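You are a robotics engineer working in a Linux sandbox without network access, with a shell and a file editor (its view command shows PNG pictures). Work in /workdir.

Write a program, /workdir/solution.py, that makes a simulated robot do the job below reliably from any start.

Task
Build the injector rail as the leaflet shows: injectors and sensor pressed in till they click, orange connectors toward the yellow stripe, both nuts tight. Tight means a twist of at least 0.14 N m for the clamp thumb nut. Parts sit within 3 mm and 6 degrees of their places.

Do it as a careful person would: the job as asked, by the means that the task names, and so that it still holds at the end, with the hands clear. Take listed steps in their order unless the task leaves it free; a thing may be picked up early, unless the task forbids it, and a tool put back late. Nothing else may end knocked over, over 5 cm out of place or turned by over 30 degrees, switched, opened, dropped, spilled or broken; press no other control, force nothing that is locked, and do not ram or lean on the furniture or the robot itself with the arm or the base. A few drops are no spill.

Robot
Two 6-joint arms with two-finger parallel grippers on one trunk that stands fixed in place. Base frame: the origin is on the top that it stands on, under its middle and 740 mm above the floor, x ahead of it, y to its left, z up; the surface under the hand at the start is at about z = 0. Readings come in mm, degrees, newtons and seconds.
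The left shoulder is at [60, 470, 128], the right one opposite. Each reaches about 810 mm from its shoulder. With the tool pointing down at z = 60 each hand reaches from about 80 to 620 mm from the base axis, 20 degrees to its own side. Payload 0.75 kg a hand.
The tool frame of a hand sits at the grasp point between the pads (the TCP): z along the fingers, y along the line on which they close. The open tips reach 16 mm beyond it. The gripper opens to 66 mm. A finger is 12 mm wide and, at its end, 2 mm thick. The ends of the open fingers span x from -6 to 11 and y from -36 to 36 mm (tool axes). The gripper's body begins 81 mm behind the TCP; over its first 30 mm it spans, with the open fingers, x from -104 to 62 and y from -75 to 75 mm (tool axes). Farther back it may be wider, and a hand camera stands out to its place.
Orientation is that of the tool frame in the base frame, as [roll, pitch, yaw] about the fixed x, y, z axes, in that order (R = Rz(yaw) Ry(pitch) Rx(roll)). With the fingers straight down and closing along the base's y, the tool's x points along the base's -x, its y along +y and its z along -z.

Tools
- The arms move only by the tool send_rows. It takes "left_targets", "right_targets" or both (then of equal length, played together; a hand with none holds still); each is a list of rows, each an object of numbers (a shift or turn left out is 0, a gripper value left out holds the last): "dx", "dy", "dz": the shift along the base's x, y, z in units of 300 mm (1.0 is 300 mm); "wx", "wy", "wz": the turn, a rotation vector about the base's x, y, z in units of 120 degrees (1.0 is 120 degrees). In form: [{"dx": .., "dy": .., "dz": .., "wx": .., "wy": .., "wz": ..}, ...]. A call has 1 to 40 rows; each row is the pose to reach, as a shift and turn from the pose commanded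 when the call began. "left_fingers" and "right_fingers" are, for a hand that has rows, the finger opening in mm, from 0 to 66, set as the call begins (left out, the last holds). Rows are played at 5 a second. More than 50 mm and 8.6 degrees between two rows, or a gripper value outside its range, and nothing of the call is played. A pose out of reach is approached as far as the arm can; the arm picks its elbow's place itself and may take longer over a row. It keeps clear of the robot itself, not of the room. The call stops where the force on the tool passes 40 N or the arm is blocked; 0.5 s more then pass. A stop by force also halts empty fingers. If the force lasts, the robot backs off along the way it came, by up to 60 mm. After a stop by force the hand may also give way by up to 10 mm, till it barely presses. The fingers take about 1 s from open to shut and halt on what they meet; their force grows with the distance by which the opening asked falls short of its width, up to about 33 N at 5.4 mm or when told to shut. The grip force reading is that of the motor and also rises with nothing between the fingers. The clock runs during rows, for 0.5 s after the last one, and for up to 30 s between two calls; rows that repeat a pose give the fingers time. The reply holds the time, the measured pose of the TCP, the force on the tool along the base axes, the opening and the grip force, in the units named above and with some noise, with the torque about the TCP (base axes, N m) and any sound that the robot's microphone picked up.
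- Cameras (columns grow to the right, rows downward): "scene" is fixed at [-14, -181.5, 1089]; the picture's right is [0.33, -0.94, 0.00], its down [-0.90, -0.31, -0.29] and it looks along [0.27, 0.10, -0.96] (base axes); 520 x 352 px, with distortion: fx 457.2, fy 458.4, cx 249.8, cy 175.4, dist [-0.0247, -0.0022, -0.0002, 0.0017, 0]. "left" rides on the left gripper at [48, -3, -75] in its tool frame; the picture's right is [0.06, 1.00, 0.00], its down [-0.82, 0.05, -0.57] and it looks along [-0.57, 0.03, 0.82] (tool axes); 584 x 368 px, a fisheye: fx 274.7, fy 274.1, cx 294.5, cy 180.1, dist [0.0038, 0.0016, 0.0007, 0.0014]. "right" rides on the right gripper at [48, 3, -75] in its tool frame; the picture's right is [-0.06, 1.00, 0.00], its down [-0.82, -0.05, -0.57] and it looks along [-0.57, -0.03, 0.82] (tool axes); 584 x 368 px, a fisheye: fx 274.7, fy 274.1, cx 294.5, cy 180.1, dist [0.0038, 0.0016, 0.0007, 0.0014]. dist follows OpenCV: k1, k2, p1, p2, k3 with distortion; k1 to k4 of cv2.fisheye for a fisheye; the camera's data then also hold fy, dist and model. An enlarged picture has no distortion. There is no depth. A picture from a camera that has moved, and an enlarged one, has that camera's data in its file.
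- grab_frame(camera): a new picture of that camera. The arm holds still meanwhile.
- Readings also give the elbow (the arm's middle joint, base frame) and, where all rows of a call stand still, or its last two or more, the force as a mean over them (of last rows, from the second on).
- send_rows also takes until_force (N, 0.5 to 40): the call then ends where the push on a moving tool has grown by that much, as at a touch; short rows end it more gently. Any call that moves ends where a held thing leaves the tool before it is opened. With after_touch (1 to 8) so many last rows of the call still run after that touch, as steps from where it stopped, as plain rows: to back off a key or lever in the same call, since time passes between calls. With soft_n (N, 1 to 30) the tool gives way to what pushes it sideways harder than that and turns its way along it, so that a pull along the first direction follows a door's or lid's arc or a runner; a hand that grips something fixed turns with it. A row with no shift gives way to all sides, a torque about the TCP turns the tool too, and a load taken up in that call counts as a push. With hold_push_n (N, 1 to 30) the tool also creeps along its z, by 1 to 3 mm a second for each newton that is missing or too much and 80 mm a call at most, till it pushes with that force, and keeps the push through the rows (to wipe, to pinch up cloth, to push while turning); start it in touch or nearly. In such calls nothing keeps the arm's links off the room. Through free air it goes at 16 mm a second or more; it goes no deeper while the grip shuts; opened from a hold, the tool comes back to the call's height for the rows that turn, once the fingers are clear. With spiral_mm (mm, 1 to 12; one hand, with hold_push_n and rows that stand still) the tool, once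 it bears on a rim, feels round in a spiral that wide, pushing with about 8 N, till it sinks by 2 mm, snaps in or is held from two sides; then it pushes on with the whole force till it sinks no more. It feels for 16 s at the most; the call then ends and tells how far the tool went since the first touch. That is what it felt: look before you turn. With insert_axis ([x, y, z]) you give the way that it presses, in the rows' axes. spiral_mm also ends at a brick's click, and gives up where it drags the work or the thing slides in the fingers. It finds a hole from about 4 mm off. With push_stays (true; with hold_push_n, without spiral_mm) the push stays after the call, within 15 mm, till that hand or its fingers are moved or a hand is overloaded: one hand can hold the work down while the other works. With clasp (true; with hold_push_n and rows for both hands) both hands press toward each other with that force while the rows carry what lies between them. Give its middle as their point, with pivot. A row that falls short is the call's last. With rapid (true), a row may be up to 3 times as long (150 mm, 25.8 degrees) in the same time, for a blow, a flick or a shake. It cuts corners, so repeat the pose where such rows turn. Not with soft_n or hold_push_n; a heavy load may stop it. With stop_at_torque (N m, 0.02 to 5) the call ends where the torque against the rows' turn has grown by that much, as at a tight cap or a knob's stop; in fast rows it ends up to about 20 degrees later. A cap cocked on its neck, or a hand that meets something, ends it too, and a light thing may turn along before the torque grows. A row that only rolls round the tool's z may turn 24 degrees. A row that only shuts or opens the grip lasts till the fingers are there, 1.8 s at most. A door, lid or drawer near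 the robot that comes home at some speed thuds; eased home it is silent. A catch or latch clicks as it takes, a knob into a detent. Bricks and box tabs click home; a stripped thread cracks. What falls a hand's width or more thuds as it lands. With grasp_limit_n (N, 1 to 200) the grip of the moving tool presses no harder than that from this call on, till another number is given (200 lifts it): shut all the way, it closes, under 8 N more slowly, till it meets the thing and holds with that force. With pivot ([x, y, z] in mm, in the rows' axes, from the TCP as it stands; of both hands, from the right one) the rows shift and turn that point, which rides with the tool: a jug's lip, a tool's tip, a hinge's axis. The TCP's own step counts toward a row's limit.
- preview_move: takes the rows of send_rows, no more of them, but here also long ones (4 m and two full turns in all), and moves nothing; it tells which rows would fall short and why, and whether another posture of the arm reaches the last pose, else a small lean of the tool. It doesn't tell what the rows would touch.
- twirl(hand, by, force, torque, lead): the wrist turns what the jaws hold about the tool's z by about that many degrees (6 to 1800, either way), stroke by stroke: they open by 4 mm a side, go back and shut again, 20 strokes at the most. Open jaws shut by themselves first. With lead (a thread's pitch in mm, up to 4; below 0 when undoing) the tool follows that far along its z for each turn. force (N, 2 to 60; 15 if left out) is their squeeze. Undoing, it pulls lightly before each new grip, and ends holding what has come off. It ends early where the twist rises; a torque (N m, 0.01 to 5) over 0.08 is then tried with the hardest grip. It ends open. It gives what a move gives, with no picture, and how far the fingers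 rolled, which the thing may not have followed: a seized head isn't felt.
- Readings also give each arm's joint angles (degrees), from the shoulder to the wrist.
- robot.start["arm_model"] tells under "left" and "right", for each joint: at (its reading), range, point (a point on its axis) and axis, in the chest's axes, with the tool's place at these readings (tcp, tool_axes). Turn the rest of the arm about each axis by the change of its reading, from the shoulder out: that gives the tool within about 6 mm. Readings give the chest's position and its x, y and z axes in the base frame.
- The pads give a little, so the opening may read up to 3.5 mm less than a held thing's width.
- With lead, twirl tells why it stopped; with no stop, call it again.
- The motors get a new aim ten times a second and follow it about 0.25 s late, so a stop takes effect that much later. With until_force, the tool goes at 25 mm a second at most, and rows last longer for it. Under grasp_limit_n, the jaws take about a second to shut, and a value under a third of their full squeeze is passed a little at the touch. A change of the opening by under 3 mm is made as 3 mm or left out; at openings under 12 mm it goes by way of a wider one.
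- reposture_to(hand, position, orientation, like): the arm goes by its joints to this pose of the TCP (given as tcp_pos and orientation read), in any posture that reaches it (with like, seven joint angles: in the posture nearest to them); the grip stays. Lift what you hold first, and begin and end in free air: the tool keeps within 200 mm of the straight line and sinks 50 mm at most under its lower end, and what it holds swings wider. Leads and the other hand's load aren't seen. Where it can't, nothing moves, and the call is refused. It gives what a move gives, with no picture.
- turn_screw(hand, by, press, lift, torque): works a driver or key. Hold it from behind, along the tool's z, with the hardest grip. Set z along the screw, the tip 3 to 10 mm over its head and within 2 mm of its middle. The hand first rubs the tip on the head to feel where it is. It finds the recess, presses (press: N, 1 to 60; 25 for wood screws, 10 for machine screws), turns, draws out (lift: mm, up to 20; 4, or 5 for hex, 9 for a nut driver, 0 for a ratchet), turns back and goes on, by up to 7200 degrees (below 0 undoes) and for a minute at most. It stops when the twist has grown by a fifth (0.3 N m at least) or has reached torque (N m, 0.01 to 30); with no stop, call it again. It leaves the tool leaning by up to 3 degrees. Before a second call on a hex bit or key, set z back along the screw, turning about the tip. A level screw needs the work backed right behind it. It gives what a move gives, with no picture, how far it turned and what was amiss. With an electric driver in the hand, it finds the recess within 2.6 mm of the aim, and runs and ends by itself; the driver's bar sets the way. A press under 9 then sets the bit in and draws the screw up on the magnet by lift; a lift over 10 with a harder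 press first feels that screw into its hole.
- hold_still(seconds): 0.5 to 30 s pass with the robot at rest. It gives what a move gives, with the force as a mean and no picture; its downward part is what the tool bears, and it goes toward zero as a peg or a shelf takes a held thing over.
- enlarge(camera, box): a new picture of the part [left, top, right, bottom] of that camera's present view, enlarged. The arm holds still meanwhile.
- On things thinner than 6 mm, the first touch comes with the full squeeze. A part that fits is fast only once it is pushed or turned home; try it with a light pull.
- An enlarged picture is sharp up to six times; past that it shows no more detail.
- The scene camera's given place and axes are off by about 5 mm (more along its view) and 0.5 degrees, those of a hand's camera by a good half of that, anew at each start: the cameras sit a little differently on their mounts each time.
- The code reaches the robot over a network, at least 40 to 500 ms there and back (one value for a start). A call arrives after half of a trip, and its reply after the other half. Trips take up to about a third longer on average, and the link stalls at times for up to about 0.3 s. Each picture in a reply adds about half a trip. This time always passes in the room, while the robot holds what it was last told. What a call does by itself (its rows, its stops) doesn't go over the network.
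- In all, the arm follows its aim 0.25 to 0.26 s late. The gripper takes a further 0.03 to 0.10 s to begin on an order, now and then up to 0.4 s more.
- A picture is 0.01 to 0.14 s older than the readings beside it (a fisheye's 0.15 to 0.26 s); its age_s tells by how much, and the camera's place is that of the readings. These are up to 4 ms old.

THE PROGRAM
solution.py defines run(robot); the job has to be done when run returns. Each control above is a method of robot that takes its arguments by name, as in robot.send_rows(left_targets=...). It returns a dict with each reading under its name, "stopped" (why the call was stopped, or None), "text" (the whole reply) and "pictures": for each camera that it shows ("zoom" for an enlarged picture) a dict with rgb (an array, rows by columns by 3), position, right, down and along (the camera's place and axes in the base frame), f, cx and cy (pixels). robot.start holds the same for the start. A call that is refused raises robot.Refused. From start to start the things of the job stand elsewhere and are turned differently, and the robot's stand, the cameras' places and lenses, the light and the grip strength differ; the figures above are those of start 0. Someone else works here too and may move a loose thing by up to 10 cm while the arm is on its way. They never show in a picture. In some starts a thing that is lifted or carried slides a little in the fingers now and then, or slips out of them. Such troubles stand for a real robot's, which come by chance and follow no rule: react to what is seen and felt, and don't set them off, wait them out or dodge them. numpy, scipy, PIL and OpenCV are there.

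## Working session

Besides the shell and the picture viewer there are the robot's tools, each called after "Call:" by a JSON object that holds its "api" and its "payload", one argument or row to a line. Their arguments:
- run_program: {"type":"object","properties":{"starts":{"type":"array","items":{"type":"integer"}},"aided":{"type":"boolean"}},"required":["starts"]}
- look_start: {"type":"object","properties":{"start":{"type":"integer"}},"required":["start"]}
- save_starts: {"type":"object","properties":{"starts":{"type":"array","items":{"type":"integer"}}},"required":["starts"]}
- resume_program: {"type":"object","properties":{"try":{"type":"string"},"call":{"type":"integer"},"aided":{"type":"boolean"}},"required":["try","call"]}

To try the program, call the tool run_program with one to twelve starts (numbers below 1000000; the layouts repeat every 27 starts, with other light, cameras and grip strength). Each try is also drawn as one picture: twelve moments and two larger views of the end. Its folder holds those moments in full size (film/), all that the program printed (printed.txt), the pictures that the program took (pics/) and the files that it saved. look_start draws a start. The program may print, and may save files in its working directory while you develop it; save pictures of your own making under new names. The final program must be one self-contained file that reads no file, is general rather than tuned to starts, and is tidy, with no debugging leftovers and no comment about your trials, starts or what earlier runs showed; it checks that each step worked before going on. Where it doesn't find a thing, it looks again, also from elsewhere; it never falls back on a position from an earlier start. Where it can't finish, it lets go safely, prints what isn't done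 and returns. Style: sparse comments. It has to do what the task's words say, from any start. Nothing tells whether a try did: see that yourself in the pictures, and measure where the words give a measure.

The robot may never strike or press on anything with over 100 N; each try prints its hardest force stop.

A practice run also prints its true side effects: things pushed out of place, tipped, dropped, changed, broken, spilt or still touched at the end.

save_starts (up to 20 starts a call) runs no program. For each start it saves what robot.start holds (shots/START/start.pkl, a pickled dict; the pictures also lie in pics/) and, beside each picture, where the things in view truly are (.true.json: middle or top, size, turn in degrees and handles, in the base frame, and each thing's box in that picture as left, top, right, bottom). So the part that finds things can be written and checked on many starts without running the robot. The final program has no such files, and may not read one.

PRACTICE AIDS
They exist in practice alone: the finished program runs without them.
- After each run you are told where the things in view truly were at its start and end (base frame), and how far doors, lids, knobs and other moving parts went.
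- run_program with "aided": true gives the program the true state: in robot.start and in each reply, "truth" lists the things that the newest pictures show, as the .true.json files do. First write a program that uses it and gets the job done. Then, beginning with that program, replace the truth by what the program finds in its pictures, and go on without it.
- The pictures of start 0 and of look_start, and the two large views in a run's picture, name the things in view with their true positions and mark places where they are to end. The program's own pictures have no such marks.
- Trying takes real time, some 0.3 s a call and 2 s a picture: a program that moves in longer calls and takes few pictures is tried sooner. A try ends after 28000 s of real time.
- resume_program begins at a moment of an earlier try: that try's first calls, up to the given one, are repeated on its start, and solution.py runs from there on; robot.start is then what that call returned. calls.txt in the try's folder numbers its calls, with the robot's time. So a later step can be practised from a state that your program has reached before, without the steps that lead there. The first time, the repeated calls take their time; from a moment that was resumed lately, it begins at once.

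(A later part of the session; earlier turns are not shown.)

```bash
cd /workdir; wc -l src/*.py dev/devkit.py; cat src/a_geom.py src/b_vision.py
```

```text
  141 src/a_geom.py
  136 src/b_vision.py
  229 src/c_arm.py
   71 src/d_room.py
  139 src/e_detect.py
   54 src/e_zcalib.py
   88 src/f_move.py
  130 src/g_plan.py
  249 src/h_find.py
  507 src/i_job.py
   59 dev/devkit.py
 1803 total
"""Builds the injector rail: seals, injectors, sensor, clamp bar and thumb nuts."""
import itertools
from contextlib import suppress
from functools import partial

import cv2
import numpy as np
from numpy.linalg import inv, norm
from scipy.spatial import ConvexHull

# ---------------------------------------------------------------- geometry (mm, degrees)

X, Y, Z = np.eye(3)


def turn(vector):
    return cv2.Rodrigues(np.radians(np.asarray(vector, float)))[0]


def angles(R):
    return np.degrees(cv2.Rodrigues(np.ascontiguousarray(R[:3, :3]))[0].ravel())


def pose(R=None, p=None):
    T = np.eye(4)
    if R is not None:
        T[:3, :3] = R
    if p is not None:
        T[:3, 3] = p
    return T


def shift(x, y, z):
    return pose(None, (x, y, z))


def spin(vector):
    return pose(turn(vector))


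def apply(T, points):
    return np.asarray(points) @ T[:3, :3].T + T[:3, 3]


def unit(v):
    return v / (norm(v) + 1e-12)


def wrap(a):
    return (a + 180) % 360 - 180


def heading(v):
    return np.degrees(np.arctan2(v[1], v[0]))


def between(a, b):
    return np.degrees(np.arccos(np.clip(unit(a) @ unit(b), -1, 1)))


def swing(a, b):
    """The least turn that takes direction a to direction b."""
    return turn(unit(np.cross(a, b)) * between(a, b))


def nudge(T, x, centre=(0, 0, 0)):
    """T shifted by x[:3] and turned by x[3:] about its own point centre."""
    R, c = turn(x[3:]), apply(T, centre)
    return pose(R, c - R @ c + x[:3]) @ T


def difference(A, B, centre=(0, 0, 0)):
    return np.r_[apply(A, centre) - apply(B, centre), angles(A[:3, :3] @ B[:3, :3].T)]


def spread_along(R, sigmas):
    """The covariance of a pose whose shifts and turns along the axes R have these spreads."""
    A = np.kron(np.eye(2), R[:3, :3]) * sigmas
    return A @ A.T


def downward(yaw=0, pitch=0, roll=0):
    return turn(Z * yaw) @ np.diag([-1., 1, -1]) @ turn(Y * pitch) @ turn(X * roll)


def ring(r, z, x=0, y=0, n=40):
    a = np.arange(n) * 2 * np.pi / n
    return np.c_[x + r * np.cos(a), y + r * np.sin(a), np.full(n, z)]


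class Solid:
    """A convex piece, or the rim of a hole; with a colour, its outline is looked for in pictures."""

    def __init__(self, points, colour=None):
        self.points, self.colour = np.array(points, float), colour
        self.planes = None if colour in ('lit', 'lit green') else np.unique(ConvexHull(self.points).equations.round(5), axis=0)


def hole(r, z, colour, x=0):
    return Solid(ring(r, z, x), colour)


def lathe(profile, colour=None, x=0):
    return Solid(np.vstack([ring(r, z, x) for r, z in profile]), colour)


def rod(r, z0, z1, colour=None, x=0):
    return lathe([(r, z0), (r, z1)], colour, x)


def box(xs, ys, zs, colour=None):
    return Solid(list(itertools.product(xs, ys, zs)), colour)


# ---------------------------------------------------------------- the parts, each in its own frame

PORTS, STUDS, SENSOR_PORT = (-60, -20, 20, 60), (-94, 94), 128
RAIL_TOP, SHOULDER, STUD_TOP = 34, 75, 90
SHAPES = {
    'rail': [box((-108, 146), (-16.85, 16.85), (4, RAIL_TOP), 'red'), box((-80, 80), (-36, -24), (3.9, 4.1), 'yellow'),
             box((-125, 163), (-40, 40), (0, 3.8)), box((-138, -108), (-9, 9), (10, 28)), hole(5, RAIL_TOP, 'lit', SENSOR_PORT)]
            + [hole(9.2, RAIL_TOP, 'lit', x) for x in PORTS]
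            + [rod(r, z0, z1, None, x) for x in STUDS for r, z0, z1 in ((6.3, RAIL_TOP, SHOULDER), (3, SHOULDER, STUD_TOP))],
    'seal': [lathe([(8.2, 0), (9, .8), (9, 10.2), (8.2, 11)], 'green'), hole(5.35, 10.1, 'lit green')],
    'injector': [rod(5, 0, 26), lathe([(9.5, 25.8), (11.05, 27.4), (11.05, 30)], 'black'), rod(11, 30, 36.8),
                 lathe([(11.05, 36.8), (11.05, 58.9), (9.5, 60.5)], 'black'), lathe([(4.5, 60.5), (4.5, 77.3), (3.8, 78)], 'brass'),
                 box((-6.5, 6.5), (10, 25.1), (41.3, 54.2), 'orange')],
    'sensor': [lathe([(3.9, 0), (4.9, 1), (4.9, 14.2)], 'brass'), lathe([(9.8, 14.2), (10.35, 14.8), (10.35, 18.4), (9.8, 19)], 'brass'),
               lathe([(8.4, 19), (10.35, 21), (10.35, 35.9), (8.1, 38.2)], 'blue'), lathe([(5.9, 38.2), (5.9, 45.5), (5.4, 46)], 'black')],
    'bar': [box((-106, 106), (-11, 11), (0, 8), 'steel')] + [hole(5.4, 8, 'lit', x) for x in PORTS] + [hole(3.5, 8, 'lit', x) for x in STUDS],
    'nut': [lathe([(10.5, 4.7), (11, 5.2), (11, 15.5), (10.5, 16)], 'brass'), rod(8, 0, 4.7), hole(3.3, 16, 'lit')],
}


def fingers(opening, tips_only=False):
    blade = [(16, (-1.65, 8.3), (0, 1.85)), (-20, (-16.4, 16.9), (4.6, 13.8))] + [(-48, (-28, 27), (6, 29))] * (not tips_only)
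    slide = [(-52, (-28, 10), (8, 70)), (-80, (-28, 27), (8, 70))]
    return [Solid([(x, s * (opening / 2 + y), z) for z, xs, ys in levels for x in xs for y in ys], 'black')
            for levels in [blade] + [slide] * (not tips_only) for s in (-1, 1)]


# ---------------------------------------------------------------- pictures


class Picture:
    def __init__(self, data):
        self.data, self.rgb, self.f = data, data['rgb'], data['f']
        self.given = pose(np.array([data['right'], data['down'], data['along']]).T, data['position'])
        self.pose = self.given
        self.maps = {}

    def project(self, points):
        """Pixels of points in the camera's frame."""
        c, d = np.atleast_2d(points), self.data
        r = np.hypot(c[:, 0], c[:, 1]) + 1e-9
        if d.get('model') == 'fisheye':
            t = np.arctan2(r, c[:, 2])
            gain = t * np.polyval(np.r_[d['dist'][::-1], 1], t * t) / r
        else:
            gain = 1 / np.maximum(c[:, 2], 1e-3)
            if 'dist' in d:
                gain = gain * np.polyval([d['dist'][1], d['dist'][0], 1], np.minimum(r * gain, 1) ** 2)
        return c[:, :2] * gain[:, None] * [self.f, d.get('fy', self.f)] + [d['cx'], d['cy']]

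    def feature(self, colour):
        """A map that is higher on that colour than on what surrounds it."""
        if colour not in self.maps:
            image = cv2.GaussianBlur(self.rgb.astype('f4'), (0, 0), .8) + 12
            R, G, B = (image / 100).transpose(2, 0, 1)
            r, g, b = np.log(image).transpose(2, 0, 1)
            self.maps[colour] = {'red': R - G, 'lit': r, 'lit green': g, 'green': 1.5 * (g - r).clip(-.05), 'orange': 1.5 * (R - G), 'blue': b - r,
                                 'brass': 2 * (G - B), 'yellow': G - B, 'black': -(r + g + b) / 3, 'steel': 3 * (b - r),
                                 'wood': 3 * (r - b)}[colour]
        return self.maps[colour]

    def edges(self, pixels, normals, colours, blur):
        """How sharply each colour falls off outward at pixels (points x trials x 2), from -1 to 1."""
        out = np.zeros(pixels.shape[:2], 'f4')
        for colour in set(colours):
            key, rows = (colour, round(blur, 1)), colours == colour
            if key not in self.maps:
                soft = cv2.GaussianBlur(self.feature(colour), (0, 0), blur)
                self.maps[key] = np.dstack([cv2.Sobel(soft, -1, 1, 0), cv2.Sobel(soft, -1, 0, 1)]) * np.float32(-.31 * np.hypot(blur, 1.2))
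            slope = cv2.remap(self.maps[key], pixels[rows].astype('f4'), None, cv2.INTER_LINEAR)
            out[rows] = (slope * normals[rows, None]).sum(2)
        return out / (np.abs(out) + .15)


def hidden(points, eye, solids, margin):
    out = np.zeros(len(points), bool)
    for s in solids:
        if s.planes is not None:
            a = points @ s.planes[:, :3].T + s.planes[:, 3] - margin
            b = (eye - points) @ s.planes[:, :3].T
            t = -a / np.where(np.abs(b) < 1e-9, 1e-9, b)
            out |= np.where(b < 0, t, 0).max(1).clip(0) < np.where(b >= 0, t, 1).min(1)
    return out


def outline(shape, T, picture, screens=()):
    """The visible outline of a shape at T in the camera's frame: points, pixels, outward normals, colours."""
    P, D, C = [np.zeros((0, 3))], [np.zeros((0, 3))], []
    for s in shape:
        c = apply(T, s.points)
        if s.colour is None or c[:, 2].max() < 20:
            continue
        hull = cv2.convexHull((1000 * c[:, :2] / c[:, 2:].clip(5)).astype('f4'), returnPoints=False)[:, 0]
        a, b = s.points[hull], s.points[np.roll(hull, -1)]
        length = norm(b - a, axis=1)
        end = np.cumsum(length)
        n = int(np.clip(end[-1] * picture.f / norm(c, axis=1).min() / 6, 16, 300))
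        at = (np.arange(n) + .5) * end[-1] / n
        k = np.searchsorted(end, at)
        along = (b - a)[k] / length[k, None]
        P.append(b[k] - along * (end[k] - at)[:, None])
        D.append(-along if s.planes is None else along)
        C += [s.colour] * n
    P, D, C = np.vstack(P), np.vstack(D), np.array(C, str)
    c = apply(T, P)
    u = picture.project(c)
    t = picture.project(apply(T, P + .05 * D)) - u
    N = np.c_[t[:, 1], -t[:, 0]] / (norm(t, axis=1)[:, None] + 1e-12)
    keep = (c[:, 2] > 10) & (u > 4).all(1) & (u < np.array(picture.rgb.shape[1::-1]) - 5).all(1)
    keep[keep] = ~hidden((P + Z * np.char.startswith(C, 'lit')[:, None])[keep], inv(T)[:3, 3], shape, -.15)
    for solids, S in screens:
        keep[keep] = ~hidden(apply(inv(S), c[keep]), inv(S)[:3, 3], solids, .4)
    return P[keep], u[keep], N[keep], C[keep]


class Fit:
    """Fits a shape's outline to a picture, from a guess with the given spread (mm, degrees; base axes).

    T is the pose in the base frame, count the outline's points in view, score the share of them found within slack,
    info how well the picture fixes the pose, and spread the doubt that is left.
    """

    def __init__(self, shape, guess, picture, screens=(), reach=6., spread=(5, 5, 5, 3, 3, 3), centre=None, slack=.25):
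        self.T, self.score, self.count, self.centre = guess, 0., 0, np.zeros(3)
        eye = inv(picture.pose)
        screens = [(solids, eye @ S) for solids, S in screens]
        P, u, N, C = outline(shape, eye @ guess, picture, screens)
        if len(P) < 12:
            return
        self.centre = centre = P.mean(0) if centre is None else np.asarray(centre, float)
        scale = picture.f / norm(apply(eye @ guess, centre))
        prior = np.diag(1 / np.array(spread, float) ** 2) if np.ndim(spread) == 1 else inv(spread)
        T = guess
        if reach * scale > 5:
            step = max(1.2, reach * scale / 25)
            g = np.arange(-reach * scale, reach * scale + .1, step)
            grid = np.stack(np.meshgrid(g, g), -1).reshape(-1, 2)
            score = picture.edges(u[:, None] + grid, N, C, max(step, .5 * scale)).clip(0).mean(0)
            best = grid[(score * (1 - .15 * (grid ** 2).sum(1) / (reach * scale) ** 2)).argmax()]
            c = apply(guess, centre)
            J = (picture.project(apply(eye, c + np.eye(3))) - picture.project(apply(eye, c))).T
            T = shift(*np.linalg.solve(100 * J.T @ J + prior[:3, :3], 100 * J.T @ best)) @ guess
        for span in np.maximum(np.array([2.5, 2, 1.3, .8, .5, .4]).clip(0, reach) * scale, [4, 4, 3, 3, 2.5, 2]):
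            P, u, N, C = outline(shape, eye @ T, picture, screens)
            if len(P) < 12:
                return
            t = np.linspace(-span, span, 41)
            S = picture.edges(u[:, None] + t[:, None] * N[:, None], N, C, max(.7, span / 8))
            S[:, 1:-1] *= (S[:, 1:-1] >= S[:, :-2]) & (S[:, 1:-1] > S[:, 2:])
            S = S[:, 1:-1] * (1 - .4 * (t[1:-1] / span) ** 2)
            d, sure = t[1:-1][S.argmax(1)], (2 * S.max(1) - .3).clip(0, 1)
            J = np.stack([((picture.project(apply(eye @ nudge(T, .01 * e, centre), P)) - u) * N).sum(1) * 100 for e in np.eye(6)], 1)
            pull, x = prior @ difference(T, guess, centre), np.zeros(6)
            for tolerance in span / np.array([1, 2, 3, 4]):
                H = J.T * sure / (1 + ((d - J @ x) / tolerance) ** 2) ** 2 / max(2, span / 2) ** 2
                x = np.linalg.solve(H @ J + prior, H @ d - pull)
            T = nudge(T, x, centre)
        found = (sure > .2) & (np.abs(d - J @ x) < max(1.2, slack * scale, picture.f / 650))
        self.shares = {colour: found[C == colour].mean() for colour in set(C)}
        self.score = np.average(list(self.shares.values()), weights=[(C == colour).sum() ** .5 for colour in self.shares])
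        self.T, self.count, self.info, self.spread = T, len(P), H @ J, inv(H @ J + prior)
```

```bash
cd /workdir; cat src/c_arm.py src/d_room.py
```

```text
# ---------------------------------------------------------------- the arms

UPPER_ARM, FOREARM, HAND, CRANK = 305.94, 300., 199.8, 11.31
LOWEST, HIGHEST = np.array([-165, -95, 30, -165, 12, -170]), np.array([165, 66, 172, 165, 123, 170])
# A soft joint's command less its angle, as it turns down and up: by friction alone, and per 100 mm of lever under gravity.
LAG = np.array([[-.16, -.35, -.63, -.14, -.24, -.18], [.14, .38, .05, .14, .16, .1]])
SAG = np.array([[0, -.52, 0, -.46, -.18, 0], [0, -.15, 0, -.46, -.26, 0]])
STIFFNESS = np.array([2.9, 4.2, 7.2, 1.5, 4.5, .7])  # N m per degree
SHOULDER_JOINT, ROLL_JOINT = np.eye(6)[[1, 5]]


class Trouble(Exception):
    """A step did not work out."""


class Stopped(Trouble):
    """The robot broke a move off."""


class Missing(Trouble):
    """A thing is not to be seen where it was."""


def skeleton(q):
    """Elbow, wrist and tool pose, from the shoulder."""
    R = turn(Z * q[0])
    elbow = (R @ turn(Y * (q[1] + CRANK)))[:, 2] * UPPER_ARM
    R = R @ turn(Y * (q[1] + q[2]))
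    wrist = elbow + R[:, 2] * FOREARM
    R = R @ turn(Z * q[3]) @ turn(Y * q[4]) @ turn(Z * q[5])
    return elbow, wrist, pose(R, wrist + R[:, 2] * HAND)


def joints(T):
    """The joint angles for one tool pose, or for a stack of them."""
    x, y, z = np.moveaxis(T[..., :3, 3] - T[..., :3, 2] * HAND, -1, 0)
    waist = np.arctan2(y, x)
    bend = np.arccos(np.clip((x * x + y * y + z * z - UPPER_ARM ** 2 - FOREARM ** 2) / (2 * UPPER_ARM * FOREARM), -1, 1))
    lean = np.arctan2(np.hypot(x, y), z) - np.arctan2(FOREARM * np.sin(bend), UPPER_ARM + FOREARM * np.cos(bend))
    a, b, c = np.moveaxis(T[..., :3, :3], (-2, -1), (0, 1))
    a, b = np.cos(waist) * a + np.sin(waist) * b, np.cos(waist) * b - np.sin(waist) * a
    a, c = np.cos(lean + bend) * a - np.sin(lean + bend) * c, np.sin(lean + bend) * a + np.cos(lean + bend) * c
    q = np.stack([waist, lean, bend, np.arctan2(b[2], a[2]), np.arccos(np.clip(c[2], -1, 1)), np.arctan2(c[1], -c[0])], -1)
    return np.degrees(q) + (0, -CRANK, CRANK, 0, 0, 0)


def levers(q):
    elbow, wrist, T = skeleton(q)
    forearm, side = unit(wrist - elbow), turn(Z * q[0])[:, 1]
    hand = np.cross(Z, T[:3, 2])
    return np.array([0, np.cross(Z, .2 * elbow + .8 * wrist + 50 * T[:3, 2]) @ side / 100, 0, hand @ forearm, hand @ unit(np.cross(forearm, T[:3, 2])), 0])


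class Arm:
    """Poses are true ones: the readings, put right by error (joint offsets, base shift, camera mount)."""

    def __init__(self, robot, side):
        self.robot, self.side, self.sign = robot, side, 1 if side == 'left' else -1
        self.base = shift(60, 470 * self.sign, 128)
        self.error = np.zeros(15)
        self.lens = Picture(robot.start['pictures'][side])
        self.note(robot.start)
        self.bracket = inv(self.tool) @ self.lens.given
        self.lag, self.heard = LAG.copy(), ''
        self.held, self.hold, self.taken_at, self.parked = None, None, None, False
        self.recall()

    def note(self, reply):
        r, p, y = reply[self.side + '_orientation']
        self.q = joints(inv(self.base) @ pose(turn(Z * y) @ turn(Y * p) @ turn(X * r), reply[self.side + '_tcp_pos']))
        self.carrier = None
        self.opening, self.squeeze, self.force, self.torque = (
            np.array(reply[self.side + key]) for key in ('_opening', '_finger_force', '_force', '_ft_torque'))
        self.reply = reply #dev

    def recall(self):
        """Works out the commanded posture from the motors' effort, after the robot has changed it."""
        self.aim, self.doubt = self.pushing(self.q, -self.force, -self.torque), 1.

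    def tool_at(self, q, error=None):
        e = self.error if error is None else error
        return shift(*e[6:9]) @ self.base @ skeleton(q + e[:6])[2]

    def mount(self, error=None):
        e = self.error if error is None else error
        return self.bracket @ pose(turn(e[12:]), e[9:12])

    @property
    def tool(self):
        return self.tool_at(self.q)

    def solve(self, T):
        return wrap(joints(shift(*-self.error[6:9] - self.base[:3, 3]) @ T) - self.error[:6])

    def reaches(self, T, spare=0):
        q = self.solve(T)
        return bool((q > LOWEST + spare).all() and (q < HIGHEST - spare).all())

    def play(self, path, opening=None, **options):
        """Commands joint postures as rows; false if they ended at the torque asked for."""
        for first in range(0, len(path), 40):
            start, rows = skeleton(self.aim)[2], []
            for q in path[first:first + 40]:
                d = difference(skeleton(q)[2], start) / np.repeat((300, 120), 3)
                rows.append(dict(zip(('dx', 'dy', 'dz', 'wx', 'wy', 'wz'), d.tolist())))
            if opening is not None:
                options[self.side + '_fingers'] = float(opening)
            reply = self.robot.send_rows(**{self.side + '_targets': rows}, **options)
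            self.note(reply)
            self.aim, why = q, reply['stopped']
            self.heard += reply['text'].partition('heard:')[2].partition('\n')[0]
            if why:
                log('  STOP', why, self.force, self.reply[self.side + '_ft_torque']) #dev
                self.note(self.robot.send_rows(**{self.side + '_targets': [{}] * 2}))
                self.recall()
                if 'stop_at_torque' not in options:
                    raise Stopped('the %s arm was stopped: %s' % (self.side, why))
                return False
        return True

    def steps(self, a, b, pace=40.):
        """Postures from a to b, evenly by the joints, none more than pace mm from the last."""
        n = 1
        while True:
            path = [a + (b - a) * k / n for k in range(n + 1)]
            poses = [skeleton(q)[2] for q in path]
            moves = np.array([difference(B, A) for A, B in zip(poses, poses[1:])])
            over = max(norm(moves[:, :3], axis=1).max() / pace, norm(moves[:, 3:], axis=1).max() / 7.5)
            if over <= 1:
                return path[1:]
            n = int(n * over) + 1

    def lead(self, q, way):
        """The command that brings the joints to q, each turning its way (-1, 1) or resting within its friction (0)."""
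        low, high = self.lag + SAG * levers(q)
        return q + (low + high) / 2 + way * (high - low) / 2

    def jacobian(self, q, point=(0, 0, 0)):
        return np.array([difference(self.tool_at(q + .01 * e), self.tool_at(q), point) * 100 for e in np.eye(6)]).T

    def pushing(self, q, force, torque=(0, 0, 0), point=(0, 0, 0)):
        """The command with which the tool's point, blocked at q, presses with this force."""
        return self.lead(q, 0) + np.r_[np.degrees(force) / 1000, torque] @ self.jacobian(q, point) / STIFFNESS

    def drive(self, goals, pace=40., learn=.12, relax=True):
        """Goes through these postures and comes to rest in the last; from its miss it learns the joints' lag."""
        path, last, aim, way = [], self.q, self.aim, np.zeros(6)
        for q in goals:
            if q is not last:
                way = np.sign(q - last) * (np.abs(q - last) > .02)
            ahead = self.lead(q, way)
            path += self.steps(aim, ahead, pace)
            last, aim = q, ahead
        self.play(path + [aim, aim] + [self.lead(last, 0)] * relax)
        miss = (last - self.q).clip(-.7, .7) * np.abs(way)
        self.lag = (self.lag + learn * miss * np.array([way < 0, way > 0])).clip(LAG - .9, LAG + .9)
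        if learn:
            self.aim, self.doubt = self.aim - .5 * self.doubt * miss, .6 * self.doubt

    def line(self, T, pace=12., **options):
        start = self.tool
        d = difference(T, start)
        n = int(max(norm(d[:3]) / pace, norm(d[3:]) / 6)) + 1
        self.drive([self.solve(nudge(start, d * k / n)) for k in range(1, n + 1)], **options)

    def settle(self, T, point=(0, 0, 0), across=.6, along=1.2, tilt=1., tries=12):
        """Brings the tool's point to its place in T, with as few joints as will do; along is the slack on the shoulder's arc."""
        if tries and norm(difference(T, self.tool, point)[:3]) > 4:
            self.line(T, 6)
        arc = self.jacobian(self.q, point)[:, 1]
        weight = (np.eye(6) - np.outer(arc / arc[2] * (1, 1, 0, 1, 1, 1), np.eye(6)[2])) / np.c_[[across, across, along, tilt, tilt, tilt]]
        for left in range(tries, -1, -1):
            d = weight @ difference(T, self.tool, point)
            good = max(norm(d[:2]), abs(d[2]), norm(d[3:])) < 1
            if good or not left:
                return good
            J = weight @ self.jacobian(self.q, point)
            choices = []
            for moving in itertools.product((0, 1), repeat=6):
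                change = np.linalg.lstsq(J * moving, d, rcond=None)[0] * moving
                choices.append((norm(d - J @ change) ** 2 + .006 * ((J * moving) ** 2).sum(), change))
            change = min(choices[1:], key=lambda c: c[0])[1]
            self.drive([self.q + change], learn=.4)

    def dipped(self, q, depth, point=(0, 0, 0)):
        """The posture that is lower by the shoulder alone: the other joints stay stuck, so the tool keeps its line."""
        return q - SHOULDER_JOINT * depth / self.jacobian(q, point)[2, 1]

    def dip(self, depth, point=(0, 0, 0), **options):
        self.drive([self.dipped(self.q, depth, point)], pace=2.5, learn=0, **options)

    def push(self, force, point=(0, 0, 0)):
        aim = self.pushing(self.q, -Z * force, point=point)
        self.play(self.steps(self.aim, aim, 4) + [aim] * 2)

    def roll(self, angle, pace=22., **options):
        """Turns the last joint alone, to that angle."""
        aim = self.aim + ROLL_JOINT * (angle - self.q[5])
        return self.play(list(np.linspace(self.aim, aim, int(abs(angle - self.q[5]) / pace) + 2)[1:]) + [aim] * 2, **options)

    def grip(self, opening, force=200, rows=2):
        self.play([self.aim] * rows, opening, grasp_limit_n=force)

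    @property
    def gripping(self):
        return self.opening > 4 and self.squeeze > 1

    def look(self, point=None, size=150):
        """A picture from the hand: the whole view, or size mm round a point."""
        if point is None:
            picture = Picture(self.robot.grab_frame(camera=self.side)['pictures'][self.side])
        else:
            c = apply(inv(self.tool @ self.mount()), point)
            height, width = self.lens.rgb.shape[:2]
            half = np.clip(self.lens.f * np.arctan2(size / 2, norm(c)), 45, height / 2 - 1)
            u = self.lens.project(c)[0].clip(half, (width - half - 1, height - half - 1))
            picture = Picture(self.robot.enlarge(camera=self.side, box=np.r_[u - half, u + half].tolist())['pictures']['zoom'])
        if self.carrier is None:
            self.carrier = inv(picture.given) @ self.base @ skeleton(self.q)[2]
        self.q = picture.q = joints(inv(self.base) @ picture.given @ self.carrier)
        picture.pose = self.tool @ self.mount()
        return picture

    def view(self, point, distance, R, above=0):
        """The tool pose with axes R whose camera sees a point from that far, so many degrees above the picture's middle."""
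        camera = pose(R) @ self.mount() @ spin(X * above)
        return pose(R, point - camera[:3, 2] * distance - camera[:3, 3])


# ---------------------------------------------------------------- what stands in the way

SHAPES['long block'] = [box((-100, 100), (-35, 35), (0, 32), 'wood')]
SHAPES['square block'] = [box((-30, 30), (-30, 30), (0, 20), 'wood')]
SHAPES['leaflet'] = [Solid([(x, y, z) for x in (-215, 215) for y, z in ((-6, 0), (134, 275), (197, 0))])]
SHAPES['pole'] = [rod(48, 0, 50), Solid(np.vstack([ring(32, 40), ring(60, 700, -150)]))]
SHAPES['foot'] = [rod(108, 0, 22), rod(62, 0, 170)]


def lattice(xs, ys, zs, gap):
    axes = [np.linspace(a, b, int(abs(b - a) / gap) + 2) for a, b in (xs, ys, zs)]
    P = np.array(list(itertools.product(*axes)))
    return P[((P == P.min(0)) | (P == P.max(0))).any(1)]


def cloud(shape, gap=5):
    """Points on the edges and faces of a shape."""
    out = []
    for s in shape:
        if s.planes is not None and len(s.points) == 8:
            out.append(lattice(*zip(s.points.min(0), s.points.max(0)), gap))
        elif s.planes is not None:
            low, high = s.points[:40:4], s.points[-40::4]
            out += [s.points[::4]] + [low + (high - low) * t for t in np.linspace(0, 1, int((high - low)[0, 2] / gap) + 2)]
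    return np.vstack(out)


PALM = (-30, 30), (-76, 76), (-112, -74)
HAND_BODY = np.vstack([lattice(*PALM, 12), lattice((30, 63), (-10, 10), (-95, -66), 10),
                       lattice((-105, -40), (-23, 23), (-140, -80), 14), lattice((-35, 35), (-35, 35), (-230, -112), 20)])
FINGER = np.array([(np.interp(-z, (-16, 20, 48, 74), np.array((-1.7, -16.4, -28, -22)) * (1 - a) + np.array((8.3, 16.9, 27, 22)) * a),
                    np.interp(-z, (-16, 20, 48, 74), np.array((0, 4, 6, 6)) * (1 - b) + np.array((2, 14, 24, 25)) * b), z)
                   for z in np.arange(16, -75, -4.5) for a in np.linspace(0, 1, 3 if z > 0 else 7) for b in (0, 1)])


def hand_points(opening):
    one = FINGER + Y * opening / 2
    return np.vstack([one, one * (1, -1, 1), HAND_BODY])


class Thing:
    def __init__(self, kind, T):
        self.kind, self.T, self.shape = kind, T, SHAPES[kind]
        self.seat = None  # its pose on the rail, once it has been stood there
        self.clicked = False
        corners = np.vstack([s.points for s in self.shape])
        self.centre = (corners.min(0) + corners.max(0)) / 2
        self.radius = norm(corners - self.centre, axis=1).max()
        self.cloud = cloud(self.shape)

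    @property
    def middle(self):
        return apply(self.T, self.centre)

    def bottom(self, T):
        return apply(T, self.cloud)[:, 2].min()

    def distance(self, points, limit=30.):
        points = points[norm(points - self.middle, axis=1) < self.radius + limit]
        if len(points):
            points = apply(inv(self.T), points)
            for s in self.shape:
                if s.planes is not None:
                    limit = min(limit, (points @ s.planes[:, :3].T + s.planes[:, 3]).max(1).min())
        return limit


def clearance(points, things, limit=30.):
    return min([limit] + [t.distance(points, limit) for t in things])
```

```bash
cd /workdir; cat src/e_detect.py src/e_zcalib.py src/f_move.py
```

```text
# ---------------------------------------------------------------- spotting things by their colours

# Redness and yellowness, against the table's, at a colour's paler and deeper end; tolerance; least brightness.
TINTS = {'red': ((.45, -.08), (1.2, -.1), .16, -1.5), 'orange': ((.33, .35), (.6, .85), .12, -1.2), 'yellow': ((.07, .55), (.1, 1.2), .12, -.8),
         'brass': ((.08, .29), (.2, .7), .07, -1), 'wood': ((.1, .14), (.13, .2), .05, -.7), 'green': ((-.28, .12), (-.9, .45), .15, -1.5),
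         'blue': ((-.25, -.4), (-.55, -.9), .15, -1.2), 'steel': ((-.06, -.12), (-.1, -.24), .05, -.6), 'white': ((-.03, -.09), (-.06, -.14), .05, -.1)}


def patch(xs, ys, z):
    return np.array(list(itertools.product(xs, ys, [z])), float)


def border(x0, x1, y0, y1, z, out):
    """Points round a rectangle, that far outside it: as many at its ends as along its sides."""
    xs, ys = np.linspace(x0, x1, 7)[1:-1], np.linspace(y0, y1, 7)[1:-1]
    return np.vstack([patch(xs, (y0 - out, y1 + out), z), patch((x0 - out, x1 + out), ys, z)])


def lying(radius, roll=0):
    return shift(0, 0, radius) @ spin(Y * 90) @ spin(Z * roll)


FACE = spin(X * 63.2)
# For each kind: where it shows which colour, or does not; the first colour is the one to go by.
LOOKS = {
    'leaflet': [('white', apply(FACE, border(-210, 210, 0, 297, 0, -9))), ('not white', apply(FACE, border(-210, 210, 0, 297, 0, 14))),
                ('not white', patch(range(-200, 201, 50), [-8], 0)), ('white', apply(FACE, patch(range(-200, 201, 50), [8], 0)))],
    'rail': [('red', border(-108, 146, -17, 17, 32, -4)), ('not red', border(-108, 146, -17, 17, 20, 12)), ('yellow', patch(range(-72, 73, 18), [-32], 4))],
    'long block': [('wood', border(-100, 100, -35, 35, 30, -4)), ('not wood', border(-100, 100, -35, 35, 24, 7))],
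    'square block': [('wood', border(-30, 30, -30, 30, 18, -4)), ('not wood', border(-30, 30, -30, 30, 14, 7))],
    'bar': [('steel', border(-106, 106, -11, 11, 8, -3)), ('not steel', border(-106, 106, -11, 11, 6, 5)), ('not steel', patch(PORTS, [0], 8))],
    'injector': [('orange', patch((-3, 3), (16, 21), 48)), ('black', np.vstack([ring(8, z, n=6) for z in (44, 56)])),
                 ('brass', np.vstack([ring(1.5, z, n=2) for z in (67, 74)])), ('not black', ring(18, 50, n=6))],
    'sensor': [('blue', np.vstack([ring(5, z, n=4) for z in (25, 33)])), ('brass', np.vstack([ring(2, 5, n=3), ring(4, 14, n=3)])), ('black', ring(2, 43, n=3))],
    'nut': [('brass', ring(7.5, 13, n=8)), ('not brass', ring(17, 10, n=10)), ('not black', ring(17, 10, n=10))],
    'seal': [('green', ring(6.5, 7, n=8)), ('not green', ring(15, 5, n=8))],
}
RESTS = {'injector': [lying(11, -10), lying(11, 190), shift(0, 0, 3)], 'sensor': [lying(10.4)], 'seal': [np.eye(4)], 'nut': [np.eye(4)]}
TUMBLED = {'seal': [lying(9)], 'nut': [lying(11), shift(0, 0, 16) @ spin(X * 180)]}
TABLE = np.stack(np.meshgrid(np.arange(-60., 720, 4), np.arange(-680., 681, 4), [0.], indexing='ij'), -1)[:, :, 0]


class View:
    """A wide picture as maps of colours; fingers, arms and the leaflet are left out."""

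    def __init__(self, picture, leaflets=()):
        self.picture, self.eye = picture, inv(picture.pose)
        r, g, b = np.log(cv2.GaussianBlur(picture.rgb.astype('f4'), (0, 0), .6) + 8).transpose(2, 0, 1)
        tone = np.dstack([r - g, g - b, (r + g + b) / 3])
        self.clear = np.pad(np.ones(np.array(r.shape) - 2, 'f4'), 1)
        for leaflet in leaflets:
            corners = leaflet.shape[0].points
            edges = np.vstack([np.linspace(p, q, 9) for p, q in itertools.combinations(corners, 2)])
            c = apply(self.eye @ leaflet.T, edges)
            if (c[:, 2] > 0).any():
                outer = cv2.convexHull(picture.project(c[c[:, 2] > 0]).astype('i4'))
                cv2.fillConvexPoly(self.clear, outer, 0)
        at, weight = self.pixels(TABLE[25:120:2, 40:-40:2].reshape(-1, 3))
        table = tone[at][weight > 0] if (weight > 0).sum() > 30 else tone.reshape(-1, 3)
        tone -= np.median(table[table[:, 2] > np.percentile(table[:, 2], 85) - .5], 0)
        self.maps = {'black': (-(tone[..., 2] + .5) / .3).clip(0, 1)}
        for colour, (pale, deep, tolerance, darkest) in TINTS.items():
            d, span = tone[..., :2] - pale, np.subtract(deep, pale)
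            d -= (d @ span / (span @ span)).clip(0, 1)[..., None] * span
            self.maps[colour] = np.exp(-(d ** 2).sum(2) / tolerance ** 2) * ((tone[..., 2] - darkest) / .2).clip(0, 1)
        for colour in ('steel', 'white'):
            self.maps[colour][picture.rgb.min(2) > 238] = 1
        self.maps.update({'not ' + colour: 1 - m for colour, m in self.maps.items()})
        bulk = cv2.morphologyEx((self.maps['black'] > .3).astype('u1'), cv2.MORPH_OPEN, np.ones((25, 25)))
        for _ in range(12):
            bulk = cv2.dilate(bulk, np.ones((5, 5))) & (self.maps['black'] > .1)
        self.clear *= 1 - cv2.dilate(bulk, np.ones((3, 3)))

    def pixels(self, points):
        """Where points show, and how well: near and steep is best."""
        c = apply(self.eye, points)
        u = (self.picture.project(c) + .5).clip(0, np.array(self.clear.shape[::-1]) - 1).astype(int)
        at = u[:, 1], u[:, 0]
        return at, self.clear[at] * (c[:, 2] > 10) * (400 * self.picture.pose[2, 3] / (c * c).sum(1)) ** 6


def shown(views, colour, points):
    """The share of those points (along the last axis but one) in sight that show a colour."""
    total, weight = 0, 1e-12
    for view in views:
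        at, w = view.pixels(points.reshape(-1, 3))
        total, weight = total + w * view.maps[colour][at], weight + w
    share, seen = (total / weight).reshape(points.shape[:-1]), (weight > 1e-9).reshape(points.shape[:-1])
    return share.mean(-1) / (.8 * seen.mean(-1) + .2)


def ground(points, things):
    """The height of the flat tops under these points."""
    top = np.zeros(points.shape[:-1])
    for thing in things:
        p = apply(inv(thing.T), points)
        for s in thing.shape:
            low, high = s.points.min(0), s.points.max(0)
            if len(s.points) == 8 and high[0] - low[0] > 50:
                top = np.maximum(top, ((p > low) & (p < high))[..., :2].all(-1) * (high[2] + thing.T[2, 3]))
    return top


def spot(kind, views, supports=(), near=None):
    """Where the views show things of a kind, on the table or on the supports: (score, pose), best first."""
    chance, found = np.random.default_rng(0), []
    level = ground(TABLE, supports)
    for rest in RESTS.get(kind, [np.eye(4)]):
        key = apply(rest, LOOKS[kind][0][1].mean(0))
        rest = shift(-key[0], -key[1], 0) @ rest
        probes = [(colour, apply(rest, points)) for colour, points in LOOKS[kind]]
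        radius = max(norm(points[:, :2], axis=1).max() for _, points in probes)
        size = np.ptp(probes[0][1][:, :2], axis=0).prod() / 16
        mask = (shown(views, probes[0][0], (TABLE + Z * (level + key[2])[..., None])[:, :, None]) > .35).astype('u1')
        count, labels = cv2.connectedComponents(cv2.dilate(mask, np.ones((3, 3))))

        def judge(H):
            c, s = np.cos(H[:, 3:]), np.sin(H[:, 3:])
            shares = [shown(views, colour, H[:, None, :3] + np.dstack([c * p[:, 0] - s * p[:, 1], s * p[:, 0] + c * p[:, 1], 0 * c + p[:, 2]]))
                      for colour, p in probes]
            return np.sqrt(shares[0] * np.prod(np.array(shares[1:]) + .03, 0) ** (1 / (len(shares) - 1)))

        for label in range(1, count):
            if mask[labels == label].sum() < max(2, size / 5):
                continue
            cells = np.c_[TABLE[labels == label][:, :2], level[labels == label]]
            n = int(radius * 30)
            H = np.c_[cells[chance.integers(len(cells), size=n)], chance.uniform(0, 2 * np.pi, n)]
            if near is not None:
                H = np.r_[apply(near, key * (1, 1, 0)), np.radians(heading(near[:3, 0]))] + chance.normal(0, (12, 12, 0, .03), (500, 4))
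            for sigma in np.array([6, 4, 2.5, 1.5, 1]) * max(.5, radius / 70):
                H = np.repeat(H[np.argsort(-judge(H))[:12]], 20, 0)
                H[np.arange(240) % 20 > 0] += chance.normal(0, sigma * np.array([1, 1, 0, 1 / radius]), (228, 4))
            scores = judge(H)
            x, y, z, yaw = H[scores.argmax()]
            found.append((scores.max(), shift(x, y, z) @ spin(Z * np.degrees(yaw)) @ rest))
    return sorted(found, key=lambda f: -f[0])


# ---------------------------------------------------------------- calibration


class Calibration:
    """A Kalman filter over both arms' errors and the rail's place (x, y, z, turn)."""

    def __init__(self, arms, rail):
        self.arms, self.rail = arms, rail
        spread = [1.2, .6, .6, 3, 2.5, 3, 2, 2, 1.5, 2.5, 2.5, 3.5, .3, .3, .3]
        self.x, self.P = np.zeros(34), np.diag(np.r_[spread, spread, 1, 1, 1, 1]) ** 2
        self.place_rail(rail.T)

    def place_rail(self, T, spread=(12, 12, .3, 2)):
        self.x[30:] = T[0, 3], T[1, 3], 0, heading(T[:3, 0])
        self.P[30:], self.P[:, 30:] = 0, 0
        self.P[30:, 30:] = np.diag(spread) ** 2
        self.publish()

    def publish(self):
        self.arms[0].error, self.arms[1].error = self.x[:15], self.x[15:30]
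        self.rail.T = pose(turn(Z * self.x[33]), self.x[30:33])

    def linearised(self, arm, picture, T, centre, own_fingers=False):
        """How far T, as seen in the picture, is from what the state foretells, and how that changes with the state."""
        seen, first = inv(picture.pose) @ T, 15 * self.arms.index(arm)

        def miss(x):
            tool = arm.tool_at(picture.q, x[first:first + 15])
            foretold = tool if own_fingers else pose(turn(Z * x[33]), x[30:33])
            return difference(tool @ arm.mount(x[first:first + 15]) @ seen, foretold, centre)

        now = miss(self.x)
        return now, np.array([(miss(self.x + .01 * e) - now) * 100 for e in np.eye(34)]).T

    def update(self, arm, picture, fit, own_fingers=False):
        miss, J = self.linearised(arm, picture, fit.T, fit.centre, own_fingers)
        noise = 4 * inv(fit.info + 1e-4 * np.eye(6)) + np.diag([.25, .25, .3, .12, .12, .12]) ** 2
        S = J @ self.P @ J.T + noise
        if miss @ inv(S) @ miss > 60:
            return False
        K = self.P @ J.T @ inv(S)
        self.x, self.P = self.x - K @ miss, self.P - K @ J @ self.P
        self.publish()
        return True

    def follow(self, arm, picture, fit, play=1.):
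        """Learns from a sight of the rail, which may have slid a little, or else have been moved."""
        self.P[30:, 30:] += np.diag([.7, .7, 0, .3]) ** 2 * play
        if not self.update(arm, picture, fit):
            log('  RAIL MOVED') #dev
            self.place_rail(fit.T)
            self.update(arm, picture, fit)


# ---------------------------------------------------------------- moving about


class Mover:
    """Keeps the arms clear of the things."""

    def __init__(self, robot):
        self.robot = robot
        self.arms = [Arm(robot, 'left'), Arm(robot, 'right')]
        self.things = [Thing('pole', np.eye(4))] + [Thing('foot', shift(60, y, 0)) for y in (470, -470)]

    def of(self, *kinds):
        return [t for t in self.things if t.kind in kinds]

    def others(self, *but):
        return [t for t in self.things if t not in but]

    def room(self, arm, q, floor=30., enough=25.):
        """The least gap between the arm, with what it holds, and the things or a floor."""
        elbow, wrist, _ = skeleton(q + arm.error[:6])
        tool = arm.tool_at(q)
        points = hand_points(arm.opening)
        if arm.held:
            points = np.vstack([points, apply(arm.hold, arm.held.cloud)])
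        points = apply(tool, points)
        things = self.others(arm.held)
        gap = min(clearance(points, things, enough), points[:, 2].min() - floor + enough)
        forearm = apply(arm.base, np.linspace(elbow, wrist, 12))
        return min(gap, clearance(forearm, [t for t in things if t.kind != 'foot'], enough + 40) - 40)

    def raised(self, arm, q, height):
        """Postures that lift the tool to a height, drawing it in where the arm is too short."""
        out, T = [q], arm.tool_at(q)
        while T[2, 3] < height - 1:
            T = shift(0, 0, min(15, height - T[2, 3])) @ T
            for _ in range(12):
                if arm.reaches(T):
                    break
                inward = unit((arm.base[:3, 3] - T[:3, 3]) * (1, 1, 0))
                if arm.solve(T)[2] < LOWEST[2]:
                    T = shift(*3 * inward) @ T
                else:
                    T = nudge(T, np.r_[0, 0, 0, np.cross(Z, inward) * (1.5 if arm.solve(T)[4] > HIGHEST[4] else -1.5)])
            if not arm.reaches(T) or np.abs(arm.solve(T) - out[-1]).max() > 25:
                break
            out.append(arm.solve(T))
        return out

    def free(self, arm, a, b, gap):
        return all(self.room(arm, q) >= gap for q in [a] + arm.steps(a, b, 20)[::-1])

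    def route(self, arm, goal):
        """The legs of a way to a posture: up, across and down."""
        low = min(arm.tool[2, 3], arm.tool_at(goal)[2, 3])
        chance = np.random.default_rng(0)
        for gap, detours in ((24, 0), (14, 0), (14, 25), (5, 25)):
            for height in low + np.array([0, 25, 50, 85, 130, 190]):
                up, down = self.raised(arm, arm.q, height), self.raised(arm, goal, height)[::-1]
                if min(self.room(arm, up[-1]), self.room(arm, down[0])) < gap:
                    continue
                if min(self.room(arm, q, 0) - min(3, self.room(arm, ends, 0) - 1) for leg, ends in ((up, arm.q), (down, goal)) for q in leg) < 0:
                    continue
                if self.free(arm, up[-1], down[0], gap):
                    return up[1:], down[:1], down[1:]
                for _ in range(detours):
                    via = ((up[-1] + down[0]) / 2 + chance.normal(0, (15, 25, 25, 15, 20, 50)) - (0, 20, 0, 0, 0, 0)).clip(LOWEST, HIGHEST)
                    if self.free(arm, via, up[-1], gap) and self.free(arm, via, down[0], gap):
                        return up[1:], [via, down[0]], down[1:]
        raise Trouble('no clear way for the %s arm' % arm.side)

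    def go(self, arm, T):
        if not arm.reaches(T, -1):
            raise Trouble('out of reach')
        for other in self.arms:
            if other is not arm and not other.parked:
                self.park(other)
        self.follow(arm, arm.solve(T))
        arm.parked = False

    def park(self, arm):
        self.follow(arm, arm.solve(pose(downward(), (270, 470 * arm.sign, 260))))
        arm.parked = True

    def follow(self, arm, goal):
        goals = [q for leg in self.route(arm, goal) for q in leg + leg[-1:]]
        arm.drive(goals)
```

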